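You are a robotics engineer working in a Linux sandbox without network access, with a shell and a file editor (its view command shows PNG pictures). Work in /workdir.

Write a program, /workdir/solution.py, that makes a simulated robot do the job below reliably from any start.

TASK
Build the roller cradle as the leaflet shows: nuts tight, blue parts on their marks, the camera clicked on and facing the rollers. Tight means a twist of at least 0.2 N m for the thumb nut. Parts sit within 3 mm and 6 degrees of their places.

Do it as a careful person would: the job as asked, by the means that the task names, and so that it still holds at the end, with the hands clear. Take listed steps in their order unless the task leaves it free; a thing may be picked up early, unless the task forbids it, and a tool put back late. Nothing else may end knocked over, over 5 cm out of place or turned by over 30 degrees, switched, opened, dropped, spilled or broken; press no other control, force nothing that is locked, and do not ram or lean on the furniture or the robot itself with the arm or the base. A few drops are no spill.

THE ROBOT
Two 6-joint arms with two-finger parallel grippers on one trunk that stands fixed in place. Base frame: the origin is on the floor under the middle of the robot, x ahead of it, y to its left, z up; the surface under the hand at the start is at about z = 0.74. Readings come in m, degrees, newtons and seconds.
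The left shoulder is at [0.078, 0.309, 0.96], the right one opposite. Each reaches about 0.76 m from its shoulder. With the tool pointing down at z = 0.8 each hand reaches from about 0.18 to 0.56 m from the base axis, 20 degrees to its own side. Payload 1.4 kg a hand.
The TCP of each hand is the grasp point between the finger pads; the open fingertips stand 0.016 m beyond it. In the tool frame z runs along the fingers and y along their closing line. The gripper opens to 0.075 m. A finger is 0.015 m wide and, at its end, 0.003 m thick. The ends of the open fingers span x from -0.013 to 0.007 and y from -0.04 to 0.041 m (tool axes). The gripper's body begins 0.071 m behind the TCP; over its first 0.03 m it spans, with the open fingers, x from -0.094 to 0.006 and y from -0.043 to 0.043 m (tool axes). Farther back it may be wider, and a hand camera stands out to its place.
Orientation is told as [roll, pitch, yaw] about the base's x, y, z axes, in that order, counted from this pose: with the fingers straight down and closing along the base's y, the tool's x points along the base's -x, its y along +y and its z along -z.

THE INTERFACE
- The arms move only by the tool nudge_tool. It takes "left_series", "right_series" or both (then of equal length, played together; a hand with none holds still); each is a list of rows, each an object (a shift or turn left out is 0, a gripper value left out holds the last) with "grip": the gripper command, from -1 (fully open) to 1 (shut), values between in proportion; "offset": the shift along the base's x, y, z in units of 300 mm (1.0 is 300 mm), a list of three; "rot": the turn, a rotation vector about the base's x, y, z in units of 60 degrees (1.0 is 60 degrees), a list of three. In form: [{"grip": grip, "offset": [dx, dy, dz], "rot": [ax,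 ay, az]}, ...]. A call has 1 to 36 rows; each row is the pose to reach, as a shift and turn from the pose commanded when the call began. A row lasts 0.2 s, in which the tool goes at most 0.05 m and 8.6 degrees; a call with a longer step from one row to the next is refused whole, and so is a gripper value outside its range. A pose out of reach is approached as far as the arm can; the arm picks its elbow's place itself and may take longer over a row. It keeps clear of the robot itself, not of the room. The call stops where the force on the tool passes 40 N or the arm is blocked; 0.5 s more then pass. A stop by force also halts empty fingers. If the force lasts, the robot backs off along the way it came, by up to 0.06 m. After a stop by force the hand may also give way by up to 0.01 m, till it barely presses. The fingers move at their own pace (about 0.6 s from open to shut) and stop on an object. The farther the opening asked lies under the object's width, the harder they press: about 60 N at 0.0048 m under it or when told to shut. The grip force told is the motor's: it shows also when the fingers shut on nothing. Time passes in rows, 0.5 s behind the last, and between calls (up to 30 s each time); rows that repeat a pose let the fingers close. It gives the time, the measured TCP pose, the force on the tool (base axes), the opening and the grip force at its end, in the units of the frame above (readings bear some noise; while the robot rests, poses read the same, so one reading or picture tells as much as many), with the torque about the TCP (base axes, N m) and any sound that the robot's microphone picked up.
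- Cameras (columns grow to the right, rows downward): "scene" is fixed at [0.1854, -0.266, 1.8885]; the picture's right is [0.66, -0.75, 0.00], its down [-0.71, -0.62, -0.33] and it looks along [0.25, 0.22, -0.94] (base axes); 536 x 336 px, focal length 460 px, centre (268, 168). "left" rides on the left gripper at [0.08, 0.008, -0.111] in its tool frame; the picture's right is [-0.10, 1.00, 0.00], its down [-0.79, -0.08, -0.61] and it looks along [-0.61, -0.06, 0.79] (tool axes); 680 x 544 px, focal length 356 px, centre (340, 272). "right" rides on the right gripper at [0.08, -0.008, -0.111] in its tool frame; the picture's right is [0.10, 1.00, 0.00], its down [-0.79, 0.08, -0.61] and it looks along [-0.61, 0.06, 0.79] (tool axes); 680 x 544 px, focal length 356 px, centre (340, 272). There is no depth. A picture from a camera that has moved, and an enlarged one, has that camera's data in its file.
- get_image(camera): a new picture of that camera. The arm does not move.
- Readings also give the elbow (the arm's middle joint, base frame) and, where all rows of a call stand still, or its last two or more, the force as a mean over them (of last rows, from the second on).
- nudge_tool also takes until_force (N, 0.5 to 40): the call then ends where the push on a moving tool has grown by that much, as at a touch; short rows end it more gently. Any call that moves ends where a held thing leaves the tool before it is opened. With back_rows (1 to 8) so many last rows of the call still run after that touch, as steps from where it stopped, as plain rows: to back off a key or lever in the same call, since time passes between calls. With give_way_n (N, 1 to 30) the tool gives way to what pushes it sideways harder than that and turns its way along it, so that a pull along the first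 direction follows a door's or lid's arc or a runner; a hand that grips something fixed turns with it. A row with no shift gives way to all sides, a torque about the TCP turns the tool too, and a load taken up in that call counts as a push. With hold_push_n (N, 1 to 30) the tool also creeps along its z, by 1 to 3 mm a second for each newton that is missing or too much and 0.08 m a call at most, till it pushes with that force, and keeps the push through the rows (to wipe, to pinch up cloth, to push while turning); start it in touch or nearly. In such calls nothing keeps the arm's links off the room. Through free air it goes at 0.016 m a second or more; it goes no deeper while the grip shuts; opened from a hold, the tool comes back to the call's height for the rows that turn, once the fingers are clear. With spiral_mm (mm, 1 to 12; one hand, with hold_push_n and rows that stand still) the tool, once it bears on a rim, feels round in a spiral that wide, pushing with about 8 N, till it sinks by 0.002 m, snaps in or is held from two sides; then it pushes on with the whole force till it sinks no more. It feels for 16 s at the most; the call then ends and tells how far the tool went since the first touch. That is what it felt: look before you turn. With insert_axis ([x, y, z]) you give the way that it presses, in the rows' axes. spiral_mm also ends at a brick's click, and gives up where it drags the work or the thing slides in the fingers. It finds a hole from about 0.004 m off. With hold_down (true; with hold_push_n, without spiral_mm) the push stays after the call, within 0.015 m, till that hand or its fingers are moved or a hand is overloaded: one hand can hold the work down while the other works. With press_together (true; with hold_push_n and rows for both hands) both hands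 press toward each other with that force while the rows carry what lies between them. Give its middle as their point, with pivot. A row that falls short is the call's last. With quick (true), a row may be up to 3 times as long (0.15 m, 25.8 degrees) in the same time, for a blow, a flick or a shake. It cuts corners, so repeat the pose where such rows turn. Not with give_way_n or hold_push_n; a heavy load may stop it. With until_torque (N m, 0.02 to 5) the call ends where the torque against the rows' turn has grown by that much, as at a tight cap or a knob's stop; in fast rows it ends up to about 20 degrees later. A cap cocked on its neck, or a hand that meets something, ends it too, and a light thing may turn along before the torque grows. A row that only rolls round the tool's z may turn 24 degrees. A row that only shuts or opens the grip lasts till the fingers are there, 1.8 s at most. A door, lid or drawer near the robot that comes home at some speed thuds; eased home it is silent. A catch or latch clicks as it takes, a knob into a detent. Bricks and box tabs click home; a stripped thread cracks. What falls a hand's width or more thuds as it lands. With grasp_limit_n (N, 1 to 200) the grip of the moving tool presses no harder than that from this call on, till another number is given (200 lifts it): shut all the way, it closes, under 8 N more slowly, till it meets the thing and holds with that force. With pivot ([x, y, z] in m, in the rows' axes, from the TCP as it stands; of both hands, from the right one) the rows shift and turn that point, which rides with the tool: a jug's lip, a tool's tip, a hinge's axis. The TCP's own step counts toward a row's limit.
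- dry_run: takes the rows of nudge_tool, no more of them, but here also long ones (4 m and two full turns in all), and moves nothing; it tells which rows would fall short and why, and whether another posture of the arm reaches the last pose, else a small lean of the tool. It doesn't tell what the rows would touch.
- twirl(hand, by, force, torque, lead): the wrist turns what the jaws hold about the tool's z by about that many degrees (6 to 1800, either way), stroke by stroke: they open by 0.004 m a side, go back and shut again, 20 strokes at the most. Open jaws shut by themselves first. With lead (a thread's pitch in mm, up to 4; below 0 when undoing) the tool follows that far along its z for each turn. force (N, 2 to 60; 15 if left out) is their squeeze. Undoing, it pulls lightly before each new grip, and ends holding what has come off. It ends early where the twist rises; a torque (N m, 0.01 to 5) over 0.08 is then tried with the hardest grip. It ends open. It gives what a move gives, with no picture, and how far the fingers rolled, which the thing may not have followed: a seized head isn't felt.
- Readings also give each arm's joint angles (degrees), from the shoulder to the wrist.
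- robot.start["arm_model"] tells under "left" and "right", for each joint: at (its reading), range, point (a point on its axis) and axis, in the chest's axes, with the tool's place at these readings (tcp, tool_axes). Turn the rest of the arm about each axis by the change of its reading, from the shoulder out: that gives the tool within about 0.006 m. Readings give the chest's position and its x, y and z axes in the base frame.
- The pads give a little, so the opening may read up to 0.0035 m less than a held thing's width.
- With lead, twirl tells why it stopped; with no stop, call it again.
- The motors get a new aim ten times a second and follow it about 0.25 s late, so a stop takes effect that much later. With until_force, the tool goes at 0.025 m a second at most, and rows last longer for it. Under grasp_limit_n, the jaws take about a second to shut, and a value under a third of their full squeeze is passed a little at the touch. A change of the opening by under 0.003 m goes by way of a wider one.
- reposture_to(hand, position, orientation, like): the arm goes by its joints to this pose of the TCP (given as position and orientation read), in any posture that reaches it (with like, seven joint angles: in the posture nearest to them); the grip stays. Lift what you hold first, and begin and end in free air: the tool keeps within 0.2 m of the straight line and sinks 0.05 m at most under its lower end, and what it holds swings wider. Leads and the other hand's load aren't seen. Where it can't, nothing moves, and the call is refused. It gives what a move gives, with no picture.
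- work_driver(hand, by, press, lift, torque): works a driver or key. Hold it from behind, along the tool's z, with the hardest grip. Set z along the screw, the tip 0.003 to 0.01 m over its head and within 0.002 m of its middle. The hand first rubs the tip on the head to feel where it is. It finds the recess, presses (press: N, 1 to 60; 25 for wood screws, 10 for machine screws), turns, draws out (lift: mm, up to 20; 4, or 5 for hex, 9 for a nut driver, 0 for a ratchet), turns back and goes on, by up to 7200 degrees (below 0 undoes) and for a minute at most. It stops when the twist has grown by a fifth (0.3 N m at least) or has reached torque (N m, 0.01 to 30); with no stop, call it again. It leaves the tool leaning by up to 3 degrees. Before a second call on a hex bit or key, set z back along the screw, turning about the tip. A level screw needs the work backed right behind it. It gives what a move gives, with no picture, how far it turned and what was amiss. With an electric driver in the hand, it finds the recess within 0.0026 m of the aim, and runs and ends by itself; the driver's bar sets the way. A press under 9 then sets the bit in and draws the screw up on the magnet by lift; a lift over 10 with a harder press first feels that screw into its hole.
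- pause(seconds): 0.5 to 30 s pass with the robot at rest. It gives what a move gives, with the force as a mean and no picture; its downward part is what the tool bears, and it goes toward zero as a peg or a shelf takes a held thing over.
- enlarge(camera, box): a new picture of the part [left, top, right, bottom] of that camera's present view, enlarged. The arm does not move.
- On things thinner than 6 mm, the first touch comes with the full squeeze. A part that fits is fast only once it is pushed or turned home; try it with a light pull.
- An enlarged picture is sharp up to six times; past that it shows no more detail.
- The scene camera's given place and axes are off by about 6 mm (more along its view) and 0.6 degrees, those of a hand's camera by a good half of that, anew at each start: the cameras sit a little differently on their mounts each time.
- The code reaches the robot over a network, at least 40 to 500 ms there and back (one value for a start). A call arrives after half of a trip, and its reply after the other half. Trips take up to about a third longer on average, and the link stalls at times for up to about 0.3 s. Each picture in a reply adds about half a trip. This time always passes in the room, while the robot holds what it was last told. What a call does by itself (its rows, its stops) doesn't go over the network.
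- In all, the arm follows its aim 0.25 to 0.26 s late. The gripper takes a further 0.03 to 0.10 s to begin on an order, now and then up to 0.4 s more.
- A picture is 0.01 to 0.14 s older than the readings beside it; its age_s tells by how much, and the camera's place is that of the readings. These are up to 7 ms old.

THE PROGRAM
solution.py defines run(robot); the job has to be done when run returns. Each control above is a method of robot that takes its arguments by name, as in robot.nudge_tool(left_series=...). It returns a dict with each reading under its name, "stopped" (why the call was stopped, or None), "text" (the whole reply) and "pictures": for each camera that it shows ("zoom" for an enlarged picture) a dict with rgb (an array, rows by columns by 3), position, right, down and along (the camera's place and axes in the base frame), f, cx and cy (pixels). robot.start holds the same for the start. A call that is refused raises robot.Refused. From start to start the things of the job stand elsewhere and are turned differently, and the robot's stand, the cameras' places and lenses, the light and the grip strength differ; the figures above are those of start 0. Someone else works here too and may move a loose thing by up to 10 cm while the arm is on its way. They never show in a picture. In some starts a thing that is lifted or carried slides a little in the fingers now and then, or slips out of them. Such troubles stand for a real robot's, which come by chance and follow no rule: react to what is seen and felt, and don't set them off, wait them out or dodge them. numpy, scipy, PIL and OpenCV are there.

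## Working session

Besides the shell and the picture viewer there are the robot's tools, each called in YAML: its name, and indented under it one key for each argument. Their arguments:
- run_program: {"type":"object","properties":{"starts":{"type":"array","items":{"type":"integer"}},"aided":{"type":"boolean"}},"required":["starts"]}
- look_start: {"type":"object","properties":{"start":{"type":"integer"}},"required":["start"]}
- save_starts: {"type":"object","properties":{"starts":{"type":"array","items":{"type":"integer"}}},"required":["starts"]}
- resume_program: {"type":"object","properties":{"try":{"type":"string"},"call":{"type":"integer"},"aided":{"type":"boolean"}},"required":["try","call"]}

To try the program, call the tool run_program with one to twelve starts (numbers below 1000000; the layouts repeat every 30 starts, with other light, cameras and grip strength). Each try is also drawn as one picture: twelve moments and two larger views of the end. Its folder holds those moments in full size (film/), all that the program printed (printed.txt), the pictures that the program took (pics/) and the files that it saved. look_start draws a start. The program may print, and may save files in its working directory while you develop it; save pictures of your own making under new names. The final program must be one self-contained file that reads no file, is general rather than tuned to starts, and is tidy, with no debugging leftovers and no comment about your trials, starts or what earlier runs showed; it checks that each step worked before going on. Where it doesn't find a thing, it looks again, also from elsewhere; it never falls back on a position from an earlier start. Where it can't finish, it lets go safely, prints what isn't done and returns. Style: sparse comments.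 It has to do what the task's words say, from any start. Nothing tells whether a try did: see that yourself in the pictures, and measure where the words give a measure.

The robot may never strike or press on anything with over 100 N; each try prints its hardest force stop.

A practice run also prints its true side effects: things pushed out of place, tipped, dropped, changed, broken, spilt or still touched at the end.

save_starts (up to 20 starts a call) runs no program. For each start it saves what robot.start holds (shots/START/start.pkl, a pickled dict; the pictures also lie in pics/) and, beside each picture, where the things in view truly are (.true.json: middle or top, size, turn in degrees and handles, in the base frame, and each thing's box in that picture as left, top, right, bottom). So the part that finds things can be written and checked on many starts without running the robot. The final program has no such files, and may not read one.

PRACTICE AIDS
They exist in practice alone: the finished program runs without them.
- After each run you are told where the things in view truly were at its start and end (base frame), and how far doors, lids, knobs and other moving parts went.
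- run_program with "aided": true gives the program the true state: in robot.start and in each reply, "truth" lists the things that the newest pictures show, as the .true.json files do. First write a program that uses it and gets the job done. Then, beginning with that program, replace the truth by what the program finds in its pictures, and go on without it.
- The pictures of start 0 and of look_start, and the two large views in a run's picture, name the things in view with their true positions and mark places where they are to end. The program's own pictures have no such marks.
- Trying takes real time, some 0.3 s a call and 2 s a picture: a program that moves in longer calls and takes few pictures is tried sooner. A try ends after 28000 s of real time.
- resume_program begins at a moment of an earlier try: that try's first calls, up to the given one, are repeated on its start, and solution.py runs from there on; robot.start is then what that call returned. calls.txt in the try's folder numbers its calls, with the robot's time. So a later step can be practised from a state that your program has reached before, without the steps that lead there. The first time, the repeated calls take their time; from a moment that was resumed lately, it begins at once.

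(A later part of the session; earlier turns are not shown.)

run_program:
  starts: [150,152,154,157,159,161,162,163,164,165,167,168]

```text
start 150: the program ran to its end; ended at 2240 s after 1299 calls; force stops 0; side effects: none; picture: runs/027_start150/film.png
truly, at the start (base frame, m): cradle bracket middle [0.374, 0.243, 0.76], turned 165.0 degrees; cradle bracket middle [0.455, 0.122, 0.76], turned -167.0 degrees; cradle bracket middle [0.66, -0.14, 0.76], turned 124.0 degrees; cradle bracket middle [0.723, -0.384, 0.76], turned -15.0 degrees; cradle rail middle [0.376, -0.254, 0.75], turned -105.0 degrees; roller saddle middle [0.526, 0.314, 0.767], turned 177.0 degrees; roller middle [0.465, -0.401, 0.77], turned -94.0 degrees; roller middle [0.515, -0.404, 0.77], turned -94.0 degrees; roller saddle middle [0.359, 0.127, 0.767], turned -143.0 degrees; roller middle [0.565, -0.408, 0.77], turned -94.0 degrees; roller middle [0.615, -0.411, 0.77], turned -94.0 degrees; end stop middle [0.36, 0.009, 0.79], turned -26.0 degrees; camera post middle [0.545, -0.313, 0.788], turned 77.0 degrees; thumb nut middle [0.579, 0.386, 0.766], turned -156.0 degrees; thumb nut middle [0.564, 0.053, 0.778], turned 176.0 degrees; thumb nut middle [0.674, 0.088, 0.766], turned 94.0 degrees
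truly, at the end (base frame, m): cradle bracket middle [0.581, -0.005, 0.772], turned -90.0 degrees; cradle bracket middle [0.581, -0.195, 0.772], turned -90.0 degrees; cradle bracket middle [0.519, -0.195, 0.772], turned 90.0 degrees; cradle bracket middle [0.519, -0.005, 0.772], turned 91.0 degrees; cradle rail middle [0.55, -0.101, 0.762], turned -90.0 degrees; roller saddle middle [0.55, -0.057, 0.78], turned 90.0 degrees; roller middle [0.572, -0.144, 0.802], turned -90.0 degrees; roller middle [0.526, -0.143, 0.802], turned -90.0 degrees; roller saddle middle [0.549, -0.143, 0.78], turned 90.0 degrees; roller middle [0.527, -0.057, 0.802], turned -90.0 degrees; roller middle [0.573, -0.057, 0.802], turned -90.0 degrees; end stop middle [0.55, 0.038, 0.803], turned -90.0 degrees; camera post middle [0.549, -0.238, 0.801], turned 90.0 degrees; thumb nut middle [0.514, 0.008, 0.783], turned 131.0 degrees; thumb nut middle [0.514, -0.208, 0.783], turned -95.0 degrees; thumb nut middle [0.586, 0.008, 0.783], turned 108.0 degrees
The cradle is built.
['126 the bracket is not where it was', '1083 the roller sits badly in the fingers'] calls 1299 pics 229 t 2240 real 2423 cpu 116 MB 347

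start 152: the program ran to its end; ended at 2320 s after 1267 calls; force stops 0; side effects: none; picture: runs/027_start152/film.png
truly, at the start (base frame, m): cradle bracket middle [0.336, 0.209, 0.76], turned -147.0 degrees; cradle bracket middle [0.442, 0.274, 0.76], turned 176.0 degrees; cradle bracket middle [0.479, -0.505, 0.76], turned -57.0 degrees; cradle bracket middle [0.627, 0.008, 0.76], turned -23.0 degrees; cradle rail middle [0.398, -0.097, 0.75], turned -85.0 degrees; roller saddle middle [0.353, 0.288, 0.767], turned 78.0 degrees; roller middle [0.402, -0.318, 0.77], turned -95.0 degrees; roller middle [0.452, -0.323, 0.77], turned -95.0 degrees; roller saddle middle [0.585, 0.099, 0.767], turned 92.0 degrees; roller middle [0.502, -0.327, 0.77], turned -95.0 degrees; roller middle [0.552, -0.332, 0.77], turned -95.0 degrees; end stop middle [0.49, 0.406, 0.79], turned -88.0 degrees; camera post middle [0.625, -0.301, 0.788], turned -130.0 degrees; thumb nut middle [0.476, 0.16, 0.766], turned 1.0 degrees; thumb nut middle [0.365, 0.39, 0.766], turned 34.0 degrees; thumb nut middle [0.674, 0.343, 0.766], turned 88.0 degrees
truly, at the end (base frame, m): cradle bracket middle [0.531, -0.145, 0.772], turned -90.0 degrees; cradle bracket middle [0.469, 0.045, 0.772], turned 90.0 degrees; cradle bracket middle [0.469, -0.145, 0.772], turned 90.0 degrees; cradle bracket middle [0.531, 0.045, 0.772], turned -90.0 degrees; cradle rail middle [0.5, -0.05, 0.762], turned -90.0 degrees; roller saddle middle [0.5, -0.089, 0.78], turned 90.0 degrees; roller middle [0.477, -0.009, 0.802], turned -89.0 degrees; roller middle [0.523, -0.088, 0.802], turned -90.0 degrees; roller saddle middle [0.5, -0.009, 0.78], turned 91.0 degrees; roller middle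 [0.524, -0.008, 0.802], turned -90.0 degrees; roller middle [0.476, -0.088, 0.802], turned -90.0 degrees; end stop middle [0.501, 0.088, 0.803], turned -90.0 degrees; camera post middle [0.5, -0.159, 0.797], turned -90.0 degrees; thumb nut middle [0.536, -0.158, 0.783], turned -20.0 degrees; thumb nut middle [0.464, 0.058, 0.783], turned -12.0 degrees; thumb nut middle [0.464, -0.158, 0.784], turned -8.0 degrees
Not in place: saddle, camera.
['849 the roller sits badly in the fingers', '1166 no loose camera is found', '1183 no grasp reaches the camera', '1185 no grasp reaches the camera', '1213 no grasp reaches the camera', '1241 no grasp reaches the camera'] calls 1267 pics 267 t 2320 real 2759 cpu 333 MB 429

start 154: the program ran to its end; ended at 1647 s after 1019 calls; force stops 0; side effects: none; picture: runs/027_start154/film.png
truly, at the start (base frame, m): cradle bracket middle [0.269, 0.396, 0.76], turned 140.0 degrees; cradle bracket middle [0.337, 0.131, 0.76], turned -113.0 degrees; cradle bracket middle [0.474, -0.335, 0.76], turned -96.0 degrees; cradle bracket middle [0.384, -0.269, 0.76], turned 77.0 degrees; cradle rail middle [0.27, -0.101, 0.75], turned 89.0 degrees; roller saddle middle [0.343, 0.362, 0.767], turned 0.0 degrees; roller middle [0.41, -0.496, 0.77], turned -71.0 degrees; roller middle [0.458, -0.48, 0.77], turned -71.0 degrees; roller saddle middle [0.442, 0.4, 0.767], turned 159.0 degrees; roller middle [0.505, -0.464, 0.77], turned -71.0 degrees; roller middle [0.553, -0.448, 0.77], turned -71.0 degrees; end stop middle [0.331, 0.213, 0.79], turned 162.0 degrees; camera post middle [0.351, -0.367, 0.788], turned -144.0 degrees; thumb nut middle [0.585, 0.326, 0.766], turned -96.0 degrees; thumb nut middle [0.519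, 0.18, 0.766], turned -52.0 degrees; thumb nut middle [0.33, 0.022, 0.766], turned 165.0 degrees
truly, at the end (base frame, m): cradle bracket middle [0.42, 0.045, 0.772], turned 89.0 degrees; cradle bracket middle [0.481, 0.045, 0.772], turned -90.0 degrees; cradle bracket middle [0.481, -0.145, 0.772], turned -90.0 degrees; cradle bracket middle [0.419, -0.146, 0.772], turned 89.0 degrees; cradle rail middle [0.45, -0.05, 0.762], turned 90.0 degrees; roller saddle middle [0.45, -0.008, 0.78], turned -90.0 degrees; roller middle [0.427, -0.008, 0.802], turned -90.0 degrees; roller middle [0.474, -0.092, 0.802], turned -90.0 degrees; roller saddle middle [0.45, -0.092, 0.78], turned 90.0 degrees; roller middle [0.473, -0.008, 0.802], turned -91.0 degrees; roller middle [0.428, -0.092, 0.802], turned -90.0 degrees; end stop middle [0.45, 0.088, 0.803], turned -90.0 degrees; camera post middle [0.45, -0.188, 0.801], turned -90.0 degrees; thumb nut middle [0.414, 0.058, 0.783], turned -105.0 degrees; thumb nut middle [0.414, -0.158, 0.783], turned 125.0 degrees; thumb nut middle [0.486, -0.158, 0.783], turned 169.0 degrees
The cradle is built.
['525 the thumb nut is not where it was'] calls 1019 pics 190 t 1647 real 1941 cpu 129 MB 551

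start 157: the program ran to its end; ended at 1747 s after 1034 calls; force stops 0; side effects: none; picture: runs/027_start157/film.png
truly, at the start (base frame, m): cradle bracket middle [0.594, 0.477, 0.76], turned -87.0 degrees; cradle bracket middle [0.298, 0.145, 0.76], turned -43.0 degrees; cradle bracket middle [0.247, -0.293, 0.76], turned -178.0 degrees; cradle bracket middle [0.587, -0.301, 0.76], turned 23.0 degrees; cradle rail middle [0.335, -0.075, 0.75], turned -104.0 degrees; roller saddle middle [0.49, 0.477, 0.767], turned 99.0 degrees; roller middle [0.357, -0.459, 0.77], turned -56.0 degrees; roller middle [0.398, -0.431, 0.77], turned -56.0 degrees; roller saddle middle [0.303, 0.237, 0.767], turned -93.0 degrees; roller middle [0.439, -0.403, 0.77], turned -56.0 degrees; roller middle [0.48, -0.374, 0.77], turned -56.0 degrees; end stop middle [0.357, 0.359, 0.79], turned 145.0 degrees; camera post middle [0.592, -0.071, 0.788], turned 150.0 degrees; thumb nut middle [0.575, 0.167, 0.766], turned -111.0 degrees; thumb nut middle [0.607, 0.417, 0.766], turned -170.0 degrees; thumb nut middle [0.477, 0.24, 0.766], turned -173.0 degrees
truly, at the end (base frame, m): cradle bracket middle [0.481, 0.095, 0.772], turned -90.0 degrees; cradle bracket middle [0.481, -0.095, 0.772], turned -90.0 degrees; cradle bracket middle [0.419, -0.095, 0.772], turned 90.0 degrees; cradle bracket middle [0.419, 0.095, 0.772], turned 90.0 degrees; cradle rail middle [0.45, -0.001, 0.762], turned -90.0 degrees; roller saddle middle [0.45, -0.042, 0.78], turned 90.0 degrees; roller middle [0.427, -0.042, 0.802], turned -90.0 degrees; roller middle [0.473, -0.042, 0.802], turned -90.0 degrees; roller saddle middle [0.451, 0.041, 0.78], turned -90.0 degrees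; roller middle [0.474, 0.042, 0.802], turned -90.0 degrees; roller middle [0.428, 0.042, 0.802], turned -90.0 degrees; end stop middle [0.451, 0.138, 0.803], turned -90.0 degrees; camera post middle [0.451, -0.138, 0.801], turned 90.0 degrees; thumb nut middle [0.414, -0.108, 0.783], turned -166.0 degrees; thumb nut middle [0.486, -0.108, 0.783], turned 33.0 degrees; thumb nut middle [0.486, 0.108, 0.783], turned 80.0 degrees
The cradle is built.
[] calls 1034 pics 207 t 1747 real 1971 cpu 101 MB 347

start 159: the program ran to its end; ended at 1680 s after 1075 calls; force stops 0; side effects: none; picture: runs/027_start159/film.png
truly, at the start (base frame, m): cradle bracket middle [0.518, 0.108, 0.76], turned 178.0 degrees; cradle bracket middle [0.242, 0.069, 0.76], turned 148.0 degrees; cradle bracket middle [0.565, -0.399, 0.76], turned 149.0 degrees; cradle bracket middle [0.269, -0.269, 0.76], turned -118.0 degrees; cradle rail middle [0.501, -0.112, 0.75], turned -80.0 degrees; roller saddle middle [0.417, 0.417, 0.767], turned -108.0 degrees; roller middle [0.24, -0.38, 0.77], turned -91.0 degrees; roller middle [0.29, -0.381, 0.77], turned -91.0 degrees; roller saddle middle [0.609, 0.267, 0.767], turned 152.0 degrees; roller middle [0.34, -0.382, 0.77], turned -91.0 degrees; roller middle [0.39, -0.384, 0.77], turned -91.0 degrees; end stop middle [0.216, 0.222, 0.79], turned -85.0 degrees; camera post middle [0.202, -0.033, 0.788], turned 9.0 degrees; thumb nut middle [0.266, 0.004, 0.766], turned 106.0 degrees; thumb nut middle [0.404, 0.032, 0.778], turned -3.0 degrees; thumb nut middle [0.262, 0.133, 0.766], turned 70.0 degrees
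truly, at the end (base frame, m): cradle bracket middle [0.431, -0.005, 0.772], turned -90.0 degrees; cradle bracket middle [0.369, -0.005, 0.772], turned 90.0 degrees; cradle bracket middle [0.43, -0.195, 0.772], turned -90.0 degrees; cradle bracket middle [0.369, -0.195, 0.772], turned 90.0 degrees; cradle rail middle [0.4, -0.101, 0.762], turned 90.0 degrees; roller saddle middle [0.4, -0.057, 0.78], turned -90.0 degrees; roller middle [0.377, -0.141, 0.802], turned -90.0 degrees; roller middle [0.423, -0.142, 0.802], turned -90.0 degrees; roller saddle middle [0.4, -0.142, 0.78], turned 90.0 degrees; roller middle [0.376, -0.058, 0.802], turned -90.0 degrees; roller middle [0.423, -0.057, 0.802], turned -91.0 degrees; end stop middle [0.4, 0.038, 0.803], turned -90.0 degrees; camera post middle [0.4, -0.238, 0.801], turned -90.0 degrees; thumb nut middle [0.436, -0.208, 0.783], turned -9.0 degrees; thumb nut middle [0.436, 0.008, 0.783], turned 126.0 degrees; thumb nut middle [0.364, -0.208, 0.783], turned 25.0 degrees
The cradle is built.
[] calls 1075 pics 216 t 1680 real 1969 cpu 106 MB 348

start 161: the program ran to its end; ended at 2480 s after 1289 calls; force stops 0; side effects: none; picture: runs/027_start161/film.png
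truly, at the start (base frame, m): cradle bracket middle [0.603, 0.26, 0.76], turned -81.0 degrees; cradle bracket middle [0.401, 0.25, 0.76], turned -174.0 degrees; cradle bracket middle [0.507, -0.433, 0.76], turned -82.0 degrees; cradle bracket middle [0.655, -0.361, 0.76], turned 71.0 degrees; cradle rail middle [0.398, -0.036, 0.75], turned -113.0 degrees; roller saddle middle [0.334, 0.315, 0.767], turned -3.0 degrees; roller middle [0.394, -0.275, 0.77], turned -117.0 degrees; roller middle [0.438, -0.298, 0.77], turned -117.0 degrees; roller saddle middle [0.684, 0.331, 0.767], turned -159.0 degrees; roller middle [0.482, -0.321, 0.77], turned -117.0 degrees; roller middle [0.527, -0.344, 0.77], turned -117.0 degrees; end stop middle [0.384, 0.491, 0.79], turned 17.0 degrees; camera post middle [0.653, -0.285, 0.788], turned 58.0 degrees; thumb nut middle [0.547, 0.392, 0.778], turned 73.0 degrees; thumb nut middle [0.401, 0.403, 0.766], turned 51.0 degrees; thumb nut middle [0.559, -0.088, 0.778], turned -54.0 degrees
truly, at the end (base frame, m): cradle bracket middle [0.581, 0.095, 0.772], turned -90.0 degrees; cradle bracket middle [0.519, 0.095, 0.772], turned 90.0 degrees; cradle bracket middle [0.581, -0.095, 0.772], turned -90.0 degrees; cradle bracket middle [0.52, -0.095, 0.772], turned 90.0 degrees; cradle rail middle [0.551, 0.001, 0.762], turned -90.0 degrees; roller saddle middle [0.551, -0.043, 0.78], turned -90.0 degrees; roller middle [0.573, -0.043, 0.802], turned -90.0 degrees; roller middle [0.528, 0.041, 0.802], turned -90.0 degrees; roller saddle middle [0.551, 0.041, 0.78], turned 90.0 degrees; roller middle [0.574, 0.042, 0.802], turned -91.0 degrees; roller middle [0.528, -0.042, 0.802], turned -90.0 degrees; end stop middle [0.55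, 0.138, 0.803], turned -90.0 degrees; camera post middle [0.551, -0.138, 0.801], turned 90.0 degrees; thumb nut middle [0.514, 0.108, 0.783], turned 33.0 degrees; thumb nut middle [0.586, 0.108, 0.783], turned -3.0 degrees; thumb nut middle [0.586, -0.108, 0.783], turned -38.0 degrees
The cradle is built.
['93 the thumb nut is not where it was', '107 the thumb nut is not where it was', '118 the thumb nut is not where it was', '130 the thumb nut is not where it was', '141 the thumb nut is not where it was', '152 the thumb nut is not where it was', '217 the bracket is not where it was'] calls 1289 pics 254 t 2480 real 2888 cpu 334 MB 385

start 162: the program ran to its end; ended at 2381 s after 1286 calls; force stops 1, the hardest at 40 N; side effects: none; picture: runs/027_start162/film.png
truly, at the start (base frame, m): cradle bracket middle [0.493, 0.485, 0.76], turned -9.0 degrees; cradle bracket middle [0.672, 0.1, 0.76], turned -8.0 degrees; cradle bracket middle [0.429, -0.206, 0.76], turned -168.0 degrees; cradle bracket middle [0.53, -0.202, 0.76], turned 166.0 degrees; cradle rail middle [0.409, 0.005, 0.75], turned 82.0 degrees; roller saddle middle [0.38, 0.452, 0.767], turned 152.0 degrees; roller middle [0.432, -0.323, 0.77], turned -120.0 degrees; roller middle [0.476, -0.348, 0.77], turned -120.0 degrees; roller saddle middle [0.667, 0.251, 0.767], turned 93.0 degrees; roller middle [0.519, -0.372, 0.77], turned -120.0 degrees; roller middle [0.563, -0.397, 0.77], turned -120.0 degrees; end stop middle [0.377, 0.258, 0.79], turned -30.0 degrees; camera post middle [0.344, 0.074, 0.788], turned -153.0 degrees; thumb nut middle [0.386, 0.337, 0.766], turned 161.0 degrees; thumb nut middle [0.738, 0.392, 0.766], turned 64.0 degrees; thumb nut middle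 [0.564, 0.306, 0.766], turned -74.0 degrees
truly, at the end (base frame, m): cradle bracket middle [0.519, 0.145, 0.772], turned 90.0 degrees; cradle bracket middle [0.52, -0.045, 0.772], turned 90.0 degrees; cradle bracket middle [0.581, 0.145, 0.772], turned -90.0 degrees; cradle bracket middle [0.581, -0.045, 0.772], turned -90.0 degrees; cradle rail middle [0.55, 0.051, 0.762], turned 90.0 degrees; roller saddle middle [0.551, 0.092, 0.78], turned 90.0 degrees; roller middle [0.527, 0.007, 0.802], turned -90.0 degrees; roller middle [0.573, 0.008, 0.802], turned -90.0 degrees; roller saddle middle [0.55, 0.007, 0.78], turned 90.0 degrees; roller middle [0.528, 0.091, 0.802], turned -90.0 degrees; roller middle [0.573, 0.092, 0.802], turned -89.0 degrees; end stop middle [0.55, 0.188, 0.803], turned -90.0 degrees; camera post middle [0.55, -0.089, 0.801], turned 89.0 degrees; thumb nut middle [0.586, 0.158, 0.783], turned -111.0 degrees; thumb nut middle [0.586, -0.058, 0.783], turned 36.0 degrees; thumb nut middle [0.514, 0.158, 0.783], turned -103.0 degrees
The cradle is built.
['97 stopped in row 9 (left hand): the force '] calls 1286 pics 235 t 2381 real 2674 cpu 285 MB 366

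start 163: the program ran to its end; ended at 1643 s after 989 calls; force stops 0; side effects: none; picture: runs/027_start163/film.png
truly, at the start (base frame, m): cradle bracket middle [0.473, 0.105, 0.76], turned -90.0 degrees; cradle bracket middle [0.295, 0.243, 0.76], turned -49.0 degrees; cradle bracket middle [0.566, -0.291, 0.76], turned -171.0 degrees; cradle bracket middle [0.259, -0.262, 0.76], turned 39.0 degrees; cradle rail middle [0.341, -0.161, 0.75], turned 84.0 degrees; roller saddle middle [0.219, 0.147, 0.767], turned -6.0 degrees; roller middle [0.484, -0.46, 0.77], turned -114.0 degrees; roller middle [0.529, -0.481, 0.77], turned -114.0 degrees; roller saddle middle [0.454, 0.338, 0.767], turned 110.0 degrees; roller middle [0.575, -0.501, 0.77], turned -114.0 degrees; roller middle [0.621, -0.521, 0.77], turned -114.0 degrees; end stop middle [0.538, 0.102, 0.79], turned 110.0 degrees; camera post middle [0.413, -0.433, 0.788], turned -151.0 degrees; thumb nut middle [0.627, 0.096, 0.766], turned -128.0 degrees; thumb nut middle [0.283, 0.149, 0.766], turned 115.0 degrees; thumb nut middle [0.404, 0.094, 0.766], turned -15.0 degrees
truly, at the end (base frame, m): cradle bracket middle [0.481, -0.055, 0.772], turned -90.0 degrees; cradle bracket middle [0.419, -0.245, 0.772], turned 90.0 degrees; cradle bracket middle [0.481, -0.245, 0.772], turned -90.0 degrees; cradle bracket middle [0.419, -0.055, 0.772], turned 90.0 degrees; cradle rail middle [0.45, -0.15, 0.762], turned 90.0 degrees; roller saddle middle [0.45, -0.192, 0.78], turned -90.0 degrees; roller middle [0.473, -0.108, 0.802], turned -90.0 degrees; roller middle [0.427, -0.107, 0.802], turned -90.0 degrees; roller saddle middle [0.45, -0.108, 0.78], turned 90.0 degrees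; roller middle [0.473, -0.193, 0.802], turned -90.0 degrees; roller middle [0.427, -0.192, 0.802], turned -90.0 degrees; end stop middle [0.45, -0.012, 0.803], turned -90.0 degrees; camera post middle [0.45, -0.288, 0.801], turned 90.0 degrees; thumb nut middle [0.414, -0.042, 0.783], turned -93.0 degrees; thumb nut middle [0.486, -0.258, 0.783], turned -30.0 degrees; thumb nut middle [0.414, -0.258, 0.783], turned 31.0 degrees
The cradle is built.
[] calls 989 pics 193 t 1643 real 1895 cpu 108 MB 348

start 164: the program ran to its end; ended at 1991 s after 1122 calls; force stops 0; side effects: none; picture: runs/027_start164/film.png
truly, at the start (base frame, m): cradle bracket middle [0.601, 0.039, 0.76], turned -51.0 degrees; cradle bracket middle [0.517, 0.149, 0.76], turned 40.0 degrees; cradle bracket middle [0.695, -0.387, 0.76], turned 36.0 degrees; cradle bracket middle [0.513, -0.571, 0.76], turned 142.0 degrees; cradle rail middle [0.378, -0.294, 0.75], turned 121.0 degrees; roller saddle middle [0.398, 0.287, 0.767], turned -90.0 degrees; roller middle [0.444, -0.486, 0.77], turned -90.0 degrees; roller middle [0.494, -0.485, 0.77], turned -90.0 degrees; roller saddle middle [0.303, 0.187, 0.767], turned -6.0 degrees; roller middle [0.544, -0.485, 0.77], turned -90.0 degrees; roller middle [0.594, -0.484, 0.77], turned -90.0 degrees; end stop middle [0.317, -0.105, 0.79], turned 34.0 degrees; camera post middle [0.698, -0.533, 0.788], turned -40.0 degrees; thumb nut middle [0.385, 0.155, 0.766], turned 94.0 degrees; thumb nut middle [0.479, -0.03, 0.778], turned 108.0 degrees; thumb nut middle [0.628, 0.375, 0.766], turned -112.0 degrees
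truly, at the end (base frame, m): cradle bracket middle [0.531, -0.005, 0.772], turned -90.0 degrees; cradle bracket middle [0.469, -0.005, 0.772], turned 90.0 degrees; cradle bracket middle [0.469, -0.195, 0.772], turned 91.0 degrees; cradle bracket middle [0.531, -0.195, 0.772], turned -90.0 degrees; cradle rail middle [0.5, -0.099, 0.762], turned -90.0 degrees; roller saddle middle [0.5, -0.058, 0.78], turned -90.0 degrees; roller middle [0.523, -0.058, 0.802], turned -90.0 degrees; roller middle [0.476, -0.058, 0.802], turned -90.0 degrees; roller saddle middle [0.5, -0.142, 0.78], turned -91.0 degrees; roller middle [0.523, -0.143, 0.802], turned -92.0 degrees; roller middle [0.477, -0.142, 0.802], turned -91.0 degrees; end stop middle [0.5, 0.038, 0.803], turned -90.0 degrees; camera post middle [0.5, -0.239, 0.801], turned 88.0 degrees; thumb nut middle [0.536, -0.208, 0.783], turned 67.0 degrees; thumb nut middle [0.464, -0.208, 0.783], turned -176.0 degrees; thumb nut middle [0.536, 0.008, 0.783], turned -145.0 degrees
The cradle is built.
['390 the thumb nut is not where it was', '821 the roller sits badly in the fingers'] calls 1122 pics 212 t 1991 real 2182 cpu 113 MB 352

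start 165: the program ran to its end; ended at 2257 s after 1297 calls; force stops 0; side effects: none; picture: runs/027_start165/film.png
truly, at the start (base frame, m): cradle bracket middle [0.385, 0.341, 0.76], turned -97.0 degrees; cradle bracket middle [0.529, 0.17, 0.76], turned -146.0 degrees; cradle bracket middle [0.618, -0.272, 0.76], turned -155.0 degrees; cradle bracket middle [0.496, -0.324, 0.76], turned -104.0 degrees; cradle rail middle [0.628, -0.019, 0.75], turned -86.0 degrees; roller saddle middle [0.526, 0.432, 0.767], turned -169.0 degrees; roller middle [0.446, -0.441, 0.77], turned -85.0 degrees; roller middle [0.496, -0.437, 0.77], turned -85.0 degrees; roller saddle middle [0.685, 0.302, 0.767], turned -36.0 degrees; roller middle [0.546, -0.432, 0.77], turned -85.0 degrees; roller middle [0.595, -0.428, 0.77], turned -85.0 degrees; end stop middle [0.408, 0.256, 0.79], turned -110.0 degrees; camera post middle [0.317, -0.32, 0.788], turned 36.0 degrees; thumb nut middle [0.454, 0.304, 0.766], turned -93.0 degrees; thumb nut middle [0.423, 0.101, 0.766], turned -33.0 degrees; thumb nut middle [0.622, 0.221, 0.766], turned -138.0 degrees
truly, at the end (base frame, m): cradle bracket middle [0.531, 0.045, 0.772], turned -90.0 degrees; cradle bracket middle [0.469, 0.045, 0.772], turned 90.0 degrees; cradle bracket middle [0.531, -0.145, 0.772], turned -90.0 degrees; cradle bracket middle [0.469, -0.145, 0.772], turned 90.0 degrees; cradle rail middle [0.5, -0.049, 0.762], turned -90.0 degrees; roller saddle middle [0.5, -0.008, 0.78], turned 90.0 degrees; roller middle [0.523, -0.092, 0.802], turned -90.0 degrees; roller middle [0.478, -0.092, 0.802], turned -90.0 degrees; roller saddle middle [0.5, -0.092, 0.78], turned -90.0 degrees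; roller middle [0.477, -0.008, 0.802], turned 90.0 degrees; roller middle [0.523, -0.009, 0.802], turned -91.0 degrees; end stop middle [0.5, 0.088, 0.803], turned -89.0 degrees; camera post middle [0.5, -0.188, 0.801], turned 89.0 degrees; thumb nut middle [0.464, 0.058, 0.783], turned -179.0 degrees; thumb nut middle [0.536, -0.158, 0.783], turned -97.0 degrees; thumb nut middle [0.536, 0.058, 0.783], turned -103.0 degrees
The cradle is built.
['895 the roller sits badly in the fingers', '921 the roller sits badly in the fingers', '975 the roller sits badly in the fingers', '1038 the roller sits badly in the fingers'] calls 1297 pics 246 t 2256 real 2578 cpu 219 MB 372

start 167: the program ran to its end; ended at 1784 s after 1082 calls; force stops 0; side effects: none; picture: runs/027_start167/film.png
truly, at the start (base frame, m): cradle bracket middle [0.258, 0.073, 0.76], turned -170.0 degrees; cradle bracket middle [0.53, 0.449, 0.76], turned 109.0 degrees; cradle bracket middle [0.436, -0.285, 0.76], turned -36.0 degrees; cradle bracket middle [0.338, -0.275, 0.76], turned -125.0 degrees; cradle rail middle [0.334, -0.041, 0.75], turned -83.0 degrees; roller saddle middle [0.392, 0.296, 0.767], turned 43.0 degrees; roller middle [0.494, -0.452, 0.77], turned -80.0 degrees; roller middle [0.543, -0.443, 0.77], turned -80.0 degrees; roller saddle middle [0.262, 0.274, 0.767], turned 61.0 degrees; roller middle [0.593, -0.434, 0.77], turned -80.0 degrees; roller middle [0.642, -0.425, 0.77], turned -80.0 degrees; end stop middle [0.318, 0.172, 0.79], turned -8.0 degrees; camera post middle [0.27, -0.264, 0.788], turned 7.0 degrees; thumb nut middle [0.382, 0.18, 0.766], turned 176.0 degrees; thumb nut middle [0.592, 0.266, 0.766], turned -55.0 degrees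; thumb nut middle [0.476, 0.042, 0.778], turned -127.0 degrees
truly, at the end (base frame, m): cradle bracket middle [0.481, 0.045, 0.772], turned -90.0 degrees; cradle bracket middle [0.419, 0.044, 0.772], turned 89.0 degrees; cradle bracket middle [0.419, -0.145, 0.772], turned 90.0 degrees; cradle bracket middle [0.481, -0.145, 0.772], turned -90.0 degrees; cradle rail middle [0.45, -0.049, 0.762], turned -90.0 degrees; roller saddle middle [0.45, -0.091, 0.78], turned 90.0 degrees; roller middle [0.427, -0.008, 0.802], turned -90.0 degrees; roller middle [0.473, -0.091, 0.802], turned -91.0 degrees; roller saddle middle [0.45, -0.008, 0.78], turned 90.0 degrees; roller middle [0.427, -0.091, 0.802], turned -90.0 degrees; roller middle [0.473, -0.008, 0.802], turned -90.0 degrees; end stop middle [0.45, 0.088, 0.803], turned -90.0 degrees; camera post middle [0.45, -0.189, 0.801], turned -90.0 degrees; thumb nut middle [0.486, 0.058, 0.783], turned -174.0 degrees; thumb nut middle [0.414, 0.058, 0.783], turned 21.0 degrees; thumb nut middle [0.414, -0.158, 0.783], turned 67.0 degrees
The cradle is built.
['53 no grasp reaches the thumb nut', '419 the thumb nut is not where it was'] calls 1082 pics 213 t 1784 real 2182 cpu 123 MB 354

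start 168: the program ran to its end; ended at 1769 s after 1059 calls; force stops 0; side effects: none; picture: runs/027_start168/film.png
truly, at the start (base frame, m): cradle bracket middle [0.63, 0.069, 0.76], turned -15.0 degrees; cradle bracket middle [0.525, 0.36, 0.76], turned -86.0 degrees; cradle bracket middle [0.632, -0.329, 0.76], turned -86.0 degrees; cradle bracket middle [0.754, -0.43, 0.76], turned -139.0 degrees; cradle rail middle [0.276, -0.103, 0.75], turned -95.0 degrees; roller saddle middle [0.401, -0.136, 0.767], turned 7.0 degrees; roller middle [0.394, -0.448, 0.77], turned -76.0 degrees; roller middle [0.443, -0.436, 0.77], turned -76.0 degrees; roller saddle middle [0.373, 0.215, 0.767], turned -74.0 degrees; roller middle [0.491, -0.423, 0.77], turned -76.0 degrees; roller middle [0.539, -0.411, 0.77], turned -76.0 degrees; end stop middle [0.354, 0.056, 0.79], turned 144.0 degrees; camera post middle [0.397, -0.324, 0.788], turned 88.0 degrees; thumb nut middle [0.58, 0.31, 0.766], turned 76.0 degrees; thumb nut middle [0.395, 0.065, 0.766], turned 107.0 degrees; thumb nut middle [0.348, -0.016, 0.766], turned 103.0 degrees
truly, at the end (base frame, m): cradle bracket middle [0.531, -0.055, 0.772], turned -90.0 degrees; cradle bracket middle [0.469, -0.055, 0.772], turned 90.0 degrees; cradle bracket middle [0.531, -0.245, 0.772], turned -89.0 degrees; cradle bracket middle [0.469, -0.245, 0.772], turned 90.0 degrees; cradle rail middle [0.499, -0.151, 0.762], turned -90.0 degrees; roller saddle middle [0.5, -0.108, 0.78], turned -91.0 degrees; roller middle [0.476, -0.192, 0.802], turned -90.0 degrees; roller middle [0.522, -0.108, 0.802], turned -92.0 degrees; roller saddle middle [0.5, -0.191, 0.78], turned -90.0 degrees;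 roller middle [0.476, -0.108, 0.802], turned -90.0 degrees; roller middle [0.523, -0.191, 0.802], turned -90.0 degrees; end stop middle [0.5, -0.013, 0.803], turned -90.0 degrees; camera post middle [0.5, -0.288, 0.801], turned 91.0 degrees; thumb nut middle [0.464, -0.042, 0.783], turned 125.0 degrees; thumb nut middle [0.464, -0.258, 0.783], turned 148.0 degrees; thumb nut middle [0.536, -0.258, 0.783], turned 112.0 degrees
The cradle is built.
['129 the bracket is not where it was'] calls 1059 pics 200 t 1769 real 2088 cpu 117 MB 539
```

View /workdir/runs/027_start152/film.png

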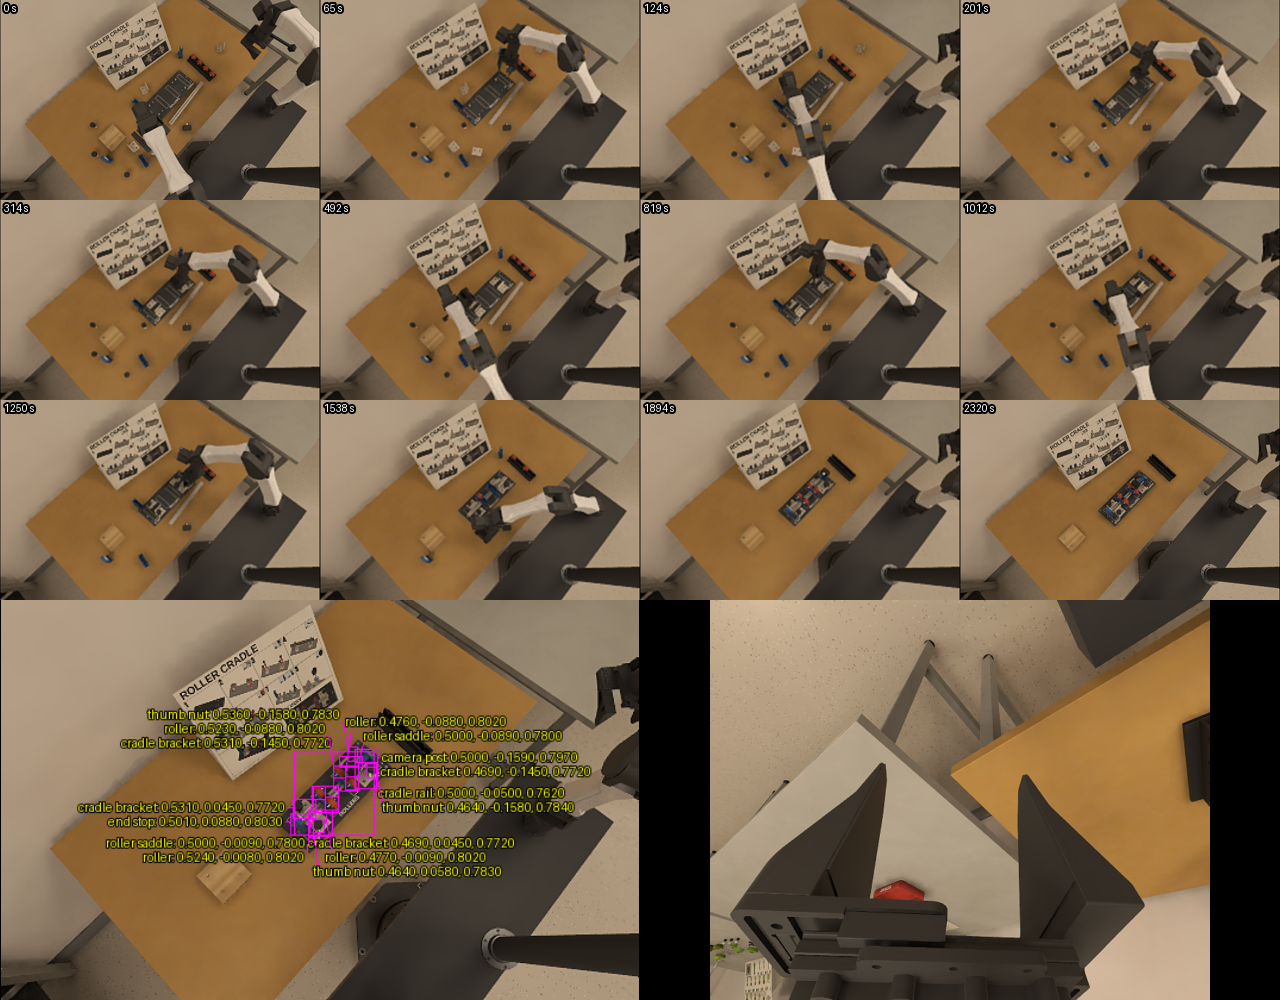

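```bash
cd /workdir && cat lg.sh && W=170 ./lg.sh 027_start152 1000 1267 | head -150
```

```text
#!/bin/bash
# lg.sh RUNGLOB FROM TO [all]
awk -v a=$2 -v b=$3 '$1+0>=a && $1+0<=b' /workdir/runs/$1/log.txt | grep -v "> travel\|> choose\|> obstacle\|> plan_carry\|CHECKP" | if [ -z "$4" ]; then grep -v " \. nudge.*N $\|fit plate sup 0.[89]"; else cat; fi | sed 's/  */ /g' | cut -c1-${W:-170}
1003 1731.2 settle 4 [-1.6 -0.0 0.5 0.0 0.7 0.5] -> [-0.5 -0.2 -0.1 -0.0 0.3 0.0] 
1004 1731.2 fit saddle sup 0.96 seen 85 d [0.0 -0.0 -0.0 -0.0 0.0 -0.0] x2 0
1004 1731.2 fit stop sup 0.90 seen 142 d [0.2 -0.0 -0.1 0.0 0.2 -0.0] x2 0
1007 1734.7 settle 3 [-0.4 -0.3 -7.2 -0.0 0.1 0.1] -> [-0.6 0.0 1.1 -0.1 0.0 -0.2] 
1012 1741.0 settle 4 [-0.4 -0.1 -8.4 -0.1 0.1 -0.2] -> [-0.6 -0.7 -1.2 -0.2 -0.1 -0.2] 
1012 1741.0 > slide_to left
1012 1741.0 > align left 0.0005 1.5
1013 1741.0 fit saddle sup 0.96 seen 114 d [-0.0 0.0 0.0 0.0 0.0 -0.0] x2 0
1013 1741.0 fit stop sup 0.91 seen 138 d [-0.4 -0.0 0.2 -0.0 -0.3 0.1] x2 0
1013 1741.0 > let_go left 0.0342
1016 1745.2 > accept left <end stop [489 78 804]> <at end stop [-138 0]>
1017 1745.2 fit saddle sup 0.97 seen 114 d [0.0 -0.0 -0.0 0.0 -0.0 0.0] x2 0
1017 1745.2 fit stop sup 0.93 seen 151 d [-0.0 0.2 1.1 0.1 -0.4 0.3] x2 1
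1017 1745.2 BUILT <at end stop [-138 0]> [-0.3 0.4 1.1 0.4 0.1 0.3]
1017 1745.2 > advance <at camera post [138 0]>
1017 1745.2 < choose <camera post [615 -311 788]> 
1017 1745.2 < plan_carry <carry right 0.8 w18 o34 lean 35 to [489 -198 752]> 
1017 1745.2 > pick <camera post [615 -311 788]> <carry right 0.8 w18 o34 lean 35 to [489 -198 752]>
1019 1752.5 . repos r 0 [97.1 -522.8 1029.9] F [-0 0 -0] Tz -0.03 gap 22.0 0N 
1021 1757.8 fit post sup 0.86 seen 96 d [-1.4 -0.6 -0.5 0.1 0.2 -0.8] x2 1
1022 1759.3 settle 0 [1.9 0.9 -2.1 -0.1 0.1 0.1] -> [1.9 0.9 -2.1 -0.1 0.1 0.1] 
1024 1761.4 fit post sup 0.91 seen 131 d [0.6 -0.3 0.0 0.1 0.2 0.0] x2 0
1027 1764.9 settle 3 [2.3 0.6 -3.2 0.0 -0.3 0.1] -> [-0.6 -0.1 -0.2 0.0 0.1 0.0] 
1030 1767.8 fit post sup 0.90 seen 111 d [-0.3 0.1 -0.2 -0.4 0.2 0.0] x2 0
1030 1767.8 > seat right <at camera post [138 0]>
1031 1770.7 > insert right <at camera post [138 0]> 0
1031 1770.7 > align right 0.0225
1032 1770.7 fit post sup 0.91 seen 95 d [-0.3 0.0 0.2 0.0 -0.1 -0.1] x2 0
1036 1775.3 settle 4 [-0.2 3.2 -8.0 0.3 -0.5 0.4] -> [-0.2 -0.6 0.6 -0.1 -0.5 -0.2] 
1037 1775.3 fit post sup 0.88 seen 96 d [0.1 0.0 -0.1 0.0 1.1 0.1] x2 0
1040 1778.9 settle 3 [0.8 -0.7 0.9 -0.1 -1.6 -0.3] -> [-0.4 -0.3 -0.1 -0.5 -0.4 0.1] 
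1041 1778.9 fit post sup 0.91 seen 96 d [-0.1 0.0 0.2 0.1 -1.1 -0.1] x2 0
1044 1782.3 settle 3 [-1.0 -0.6 -0.2 -0.5 0.8 0.2] -> [-0.0 -0.0 -0.1 -0.2 0.6 -0.1] 
1045 1782.3 fit post sup 0.91 seen 96 d [-0.0 0.0 0.0 0.1 0.0 -0.0] x2 0
1047 1784.9 settle 2 [-0.0 0.3 -7.4 -0.2 0.6 -0.0] -> [0.7 0.5 1.2 -0.1 0.0 0.1] 
1049 1787.8 settle 1 [0.3 0.9 -5.5 -0.1 0.1 0.2] -> [-0.1 0.2 -0.8 -0.3 -0.2 -0.1] 
1049 1787.8 > slide_to right
1049 1787.8 > align right 0.0005 1.5
1050 1787.8 fit saddle sup 0.91 seen 70 d [-0.1 -0.1 0.1 0.1 0.1 0.1] x2 0
1050 1787.8 fit post sup 0.82 seen 110 d [-0.1 0.0 -0.1 -0.0 0.0 -0.3] x2 0
1050 1787.8 > let_go right 0.0338
1053 1792.4 > accept right <camera post [489 -197 801]> <at camera post [138 0]>
1054 1792.4 fit saddle sup 0.93 seen 80 d [0.0 0.0 -0.1 -0.0 -0.1 -0.1] x2 0
1054 1792.4 fit post sup 0.85 seen 121 d [0.1 0.6 0.5 -0.1 -0.0 -0.1] x2 0
1054 1792.4 BUILT <at camera post [138 0]> [-0.5 0.1 0.5 0.0 -0.1 -0.1]
1054 1792.4 > advance <at camera [0 0]>
1054 1792.4 < choose <camera [295 -3 755]> 
1054 1792.4 < plan_carry <carry right 0.0 w44 o60 lean 15 to [489 -197 841]> 
1054 1792.4 > pick <camera [295 -3 755]> <carry right 0.0 w44 o60 lean 15 to [489 -197 841]>
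1056 1796.6 fit saddle sup 0.88 seen 43 d [0.1 -0.1 -0.0 0.1 -0.1 -0.2] x2 0
1056 1796.6 fit stop sup 0.93 seen 86 d [0.1 0.0 -0.0 0.0 0.0 0.1] x2 0
1056 1796.6 fit camera sup 0.98 seen 73 d [0.6 -0.0 -0.8 0.0 -0.1 -0.2] x2 1
1058 1799.4 settle 1 [-0.6 2.3 -1.6 0.1 -0.1 0.2] -> [-0.7 1.0 -0.2 -0.0 -0.0 0.2] 
1060 1801.0 fit camera sup 0.98 seen 81 d [0.4 -0.1 -0.5 0.0 -0.1 -0.0] x2 1
1062 1803.4 settle 2 [-0.4 1.4 -1.7 0.2 -0.2 0.2] -> [-0.8 -0.2 0.5 -0.1 -0.0 0.1] 
1065 1806.8 fit saddle sup 0.94 seen 49 d [-0.0 0.1 0.0 -0.1 0.0 0.1] x2 0
1065 1806.8 fit camera sup 0.93 seen 59 d [-0.0 0.2 0.3 -0.2 0.4 -0.5] x2 0
1065 1806.8 > seat right <at camera [0 0]>
1066 1813.3 > insert right <at camera [0 0]> 0.002
1066 1813.3 > align right 0.011
1067 1813.3 fit saddle sup 0.85 seen 45 d [-0.6 -0.1 0.7 0.1 -0.1 0.3] x2 1
1067 1813.3 fit post sup 0.71 seen 134 d [-0.1 -0.5 0.3 0.1 0.1 0.1] x2 0
1067 1813.3 fit stop sup 0.92 seen 34 d [0.3 0.9 -1.0 -0.1 0.2 -0.3] x2 2
1067 1813.3 fit camera sup 0.42 seen 51 d [0.2 1.4 3.6 -1.0 -0.7 -0.1] x2 7
1067 1813.3 fit camera sup 0.96 seen 67 d [-0.0 2.4 -17.2 0.5 0.2 -0.3] x2 9
1069 1816.1 settle 2 [0.9 -4.3 3.3 -0.4 0.1 0.5] -> [0.2 0.1 -0.0 0.3 0.2 0.1] 
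1070 1816.1 fit saddle sup 0.90 seen 87 d [0.1 0.7 0.3 0.0 -0.1 -0.1] x2 0
1070 1816.1 fit post sup 0.86 seen 105 d [-0.0 0.5 -0.0 0.1 -0.0 0.0] x2 0
1070 1816.1 fit stop sup 0.91 seen 33 d [0.0 1.4 -0.4 -0.0 0.0 -0.1] x2 1
1070 1816.1 fit camera sup 0.93 seen 68 d [-0.0 0.0 -0.0 -0.0 0.1 0.2] x2 0
1072 1818.8 settle 2 [0.2 0.6 -7.0 0.5 0.0 -0.1] -> [0.3 0.7 0.4 0.5 0.0 -0.0] 
1073 1819.9 settle 1 [0.3 0.7 -1.6 0.5 0.0 -0.0] -> [0.2 -0.1 1.3 0.2 -0.3 0.0] 
1073 1819.9 > click right
1077 1824.0 . nudge r 2 [500.3 -193.6 877.7] F [-1 -1 4] Tz -0.03 gap 42.8 51N heard: snap
1078 1824.8 > slide_to right
1078 1824.8 > align right 0.0005 1.5
1079 1824.8 fit saddle sup 0.88 seen 73 d [-0.2 -0.5 0.1 -0.0 -0.0 -0.1] x2 0
1079 1824.8 fit post sup 0.84 seen 95 d [-0.0 -0.5 0.0 0.2 0.2 0.2] x2 1
1079 1824.8 fit stop sup 0.93 seen 54 d [-0.1 0.6 -0.1 -0.1 0.0 -0.0] x2 0
1079 1824.8 fit camera sup 0.89 seen 68 d [0.0 -0.1 0.1 -0.5 -0.1 -0.2] x2 0
1080 1826.3 settle 1 [-0.0 -0.9 0.2 0.5 0.1 0.0] -> [-0.2 -0.3 0.1 -0.1 -0.1 0.0] 
1081 1826.3 fit saddle sup 0.84 seen 73 d [0.1 0.2 -0.1 0.0 0.0 -0.1] x2 0
1081 1826.3 fit post sup 0.84 seen 95 d [0.1 -0.0 0.0 0.3 0.1 -0.0] x2 1
1081 1826.3 fit stop sup 0.92 seen 54 d [0.1 0.4 -0.2 -0.1 -0.0 -0.0] x2 0
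1081 1826.3 fit camera sup 0.91 seen 68 d [-0.0 -0.1 0.1 -0.2 -0.2 0.1] x2 0
1081 1826.3 > let_go right 0.0595
1084 1830.6 > accept right <camera [489 -193 856]> <at camera [0 0]>
1085 1830.6 fit saddle sup 0.89 seen 78 d [-0.4 0.3 0.2 0.0 -0.1 -0.1] x2 0
1085 1830.6 fit saddle sup 0.92 seen 45 d [-0.5 0.3 0.3 0.0 0.1 -0.1] x2 1
1085 1830.6 fit post sup 0.85 seen 89 d [-0.2 -0.1 0.0 0.1 -0.1 0.2] x2 0
1085 1830.6 fit stop sup 0.96 seen 47 d [-0.2 0.1 -0.2 -0.1 0.1 -0.1] x2 0
1085 1830.6 fit camera sup 0.88 seen 83 d [-0.8 1.5 -0.7 -1.3 -1.1 -0.2] x2 2
1085 1830.6 BUILT <at camera [0 0]> [-0.7 -0.1 0.3 0.7 -0.7 -0.0]
1085 1830.6 < advance cpu 3
1085 1830.6 > true_up <at end stop [-138 0]>
1087 1837.1 . repos l 0 [96.7 524.6 1029.0] F [-1 1 0] Tz 0.00 gap 34.1 0N 
1089 1842.6 fit saddle sup 0.84 seen 90 d [0.0 -0.0 -0.1 -0.0 0.0 0.0] x2 0
1089 1842.6 fit saddle sup 0.90 seen 78 d [0.1 -0.2 -0.2 -0.0 0.1 -0.1] x2 0
1089 1842.6 fit stop sup 0.96 seen 102 d [-0.1 -0.0 0.2 -0.0 -0.0 -0.1] x2 0
1089 1842.6 fit stop sup 0.96 seen 102 d [-0.1 0.0 0.1 -0.0 -0.0 -0.0] x2 0
1091 1845.4 settle 1 [0.2 -1.9 -3.0 0.0 0.0 -0.2] -> [0.6 2.0 -2.1 0.2 0.1 0.2] 
1093 1847.2 fit saddle sup 0.95 seen 110 d [0.0 -0.0 -0.0 0.0 0.0 0.0] x2 0
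1093 1847.2 fit stop sup 0.93 seen 151 d [-0.1 0.0 0.1 0.0 -0.1 0.0] x2 0
1093 1847.2 fit stop sup 0.93 seen 151 d [-0.1 0.0 0.0 -0.0 -0.1 0.0] x2 0
1096 1850.7 settle 3 [-1.0 0.6 -1.7 -0.0 -0.5 0.2] -> [0.5 -0.3 1.2 -0.3 -0.3 -0.2] 
1097 1851.8 > slide_to left
1097 1851.8 > align left 0.0005 1.5
1098 1851.8 fit saddle sup 0.95 seen 110 d [0.0 -0.0 -0.0 0.0 -0.0 0.0] x2 0
1098 1851.8 fit stop sup 0.90 seen 140 d [-0.5 -0.5 0.1 -1.1 -0.3 -0.4] x2 1
1098 1851.8 > let_go left 0.0342
1101 1856.2 > accept left <end stop [489 79 804]> <at end stop [-138 0]>
1102 1856.2 fit saddle sup 0.96 seen 114 d [0.0 -0.0 -0.0 0.0 -0.0 0.0] x2 0
1102 1856.2 fit stop sup 0.93 seen 142 d [-0.1 0.0 0.1 0.0 -0.1 0.0] x2 0
1102 1856.2 fit stop sup 0.93 seen 142 d [-0.0 0.0 0.0 0.0 -0.0 0.0] x2 0
1102 1856.2 BUILT <at end stop [-138 0]> [-0.4 0.1 1.4 0.6 0.1 0.1]
1102 1856.2 > inspect <at saddle [-42 0]>
1104 1863.1 . repos r 0 [98.3 -523.1 1029.8] F [-0 -1 0] Tz 0.04 gap 59.8 0N 
1106 1868.0 fit saddle sup 0.89 seen 81 d [0.1 0.1 -0.1 0.0 -0.0 0.0] x2 0
1106 1868.0 fit saddle sup 0.79 seen 58 d [-0.0 -0.0 0.0 -0.0 -0.0 0.1] x2 0
1106 1868.0 fit post sup 0.88 seen 59 d [0.2 0.1 -0.4 -0.1 -0.1 -0.4] x2 1
1106 1868.0 fit stop sup 0.89 seen 26 d [-0.0 0.1 -0.1 0.0 0.1 0.3] x2 0
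1106 1868.0 fit post sup 0.90 seen 58 d [0.5 0.1 -1.1 -0.0 -0.3 -0.5] x2 0
1106 1868.0 BUILT <at camera post [138 0]> [-0.5 1.1 -1.2 0.4 0.2 -0.9]
1106 1868.0 fit camera sup 0.91 seen 71 d [0.6 0.2 -0.4 -0.3 -0.3 -0.3] x2 0
1106 1868.0 BUILT <at camera [0 0]> [-0.3 1.0 0.1 0.0 0.2 0.4]
1108 1871.9 fit saddle sup 0.81 seen 64 d [-0.0 0.0 -0.1 -0.1 0.1 0.1] x2 0
1108 1871.9 fit saddle sup 0.70 seen 77 d [0.1 0.0 -0.2 -0.2 -0.0 -0.0] x2 0
1108 1871.9 fit post sup 0.82 seen 42 d [-0.1 0.1 -0.0 -0.2 0.1 0.3] x2 0
1108 1871.9 fit stop sup 0.93 seen 33 d [0.1 0.2 -0.2 0.1 0.1 0.0] x2 0
1108 1871.9 fit roller sup 0.91 seen 39 d [0.0 -0.2 -0.0 -1.2 1.1 -0.8] x2 0
1108 1871.9 BUILT <at roller [0 -23]> [-0.5 -0.3 1.1 -0.0 -1.3 -2.5]
1108 1871.9 fit saddle sup 0.71 seen 73 d [1.0 0.2 -1.4 -0.4 0.0 -0.0] x2 1
1108 1871.9 BUILT <at saddle [42 0]> [0.1 0.7 -1.4 -0.1 -0.9 -0.2]
1108 1871.9 fit roller sup 0.90 seen 35 d [0.6 0.2 -0.8 -0.2 1.3 -0.3] x2 0
1108 1871.9 BUILT <at roller [0 23]> [-1.4 0.5 -0.7 -0.0 -0.2 -1.2]
1110 1874.6 fit saddle sup 0.83 seen 75 d [0.0 0.0 -0.1 -0.0 -0.0 -0.0] x2 0
1110 1874.6 fit saddle sup 0.92 seen 67 d [-0.3 0.0 0.5 0.1 0.1 0.0] x2 1
1110 1874.6 fit stop sup 0.95 seen 39 d [0.2 0.1 -0.2 -0.1 -0.0 0.3] x2 0
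1110 1874.6 fit roller sup 0.92 seen 38 d [-0.1 -0.3 0.2 -1.1 1.5 -0.3] x2 0
1110 1874.6 BUILT <at roller [0 -23]> [0.9 0.5 1.3 -0.0 -1.3 -0.0]
1110 1874.6 fit saddle sup 0.84 seen 73 d [0.2 0.1 -0.3 -0.1 -0.1 -0.0] x2 0
1110 1874.6 BUILT <at saddle [-42 0]> [0.2 0.7 -0.5 -0.1 -0.3 0.6]
1110 1874.6 fit roller sup 0.81 seen 31 d [-0.6 -0.6 0.4 -2.0 0.5 -0.0] x2 0
1110 1874.6 BUILT <at roller [0 23]> [0.4 0.1 0.7 0.0 -2.1 1.1]
1112 1882.0 . repos l 0 [96.6 523.8 1028.5] F [0 0 -0] Tz 0.01 gap 34.4 0N 
1114 1887.6 fit saddle sup 0.90 seen 61 d [-0.1 0.2 0.2 0.1 0.0 -0.1] x2 0
1114 1887.6 fit saddle sup 0.84 seen 44 d [-0.1 0.2 0.2 0.1 0.0 -0.0] x2 0
1114 1887.6 fit post sup 0.90 seen 32 d [-0.0 0.1 -0.0 -0.0 -0.0 -0.0] x2 0
1114 1887.6 fit stop sup 0.97 seen 98 d [-0.0 0.0 0.0 -0.0 0.0 -0.2] x2 0
1114 1887.6 fit stop sup 0.97 seen 98 d [-0.1 0.0 0.1 -0.0 -0.0 -0.1] x2 0
```

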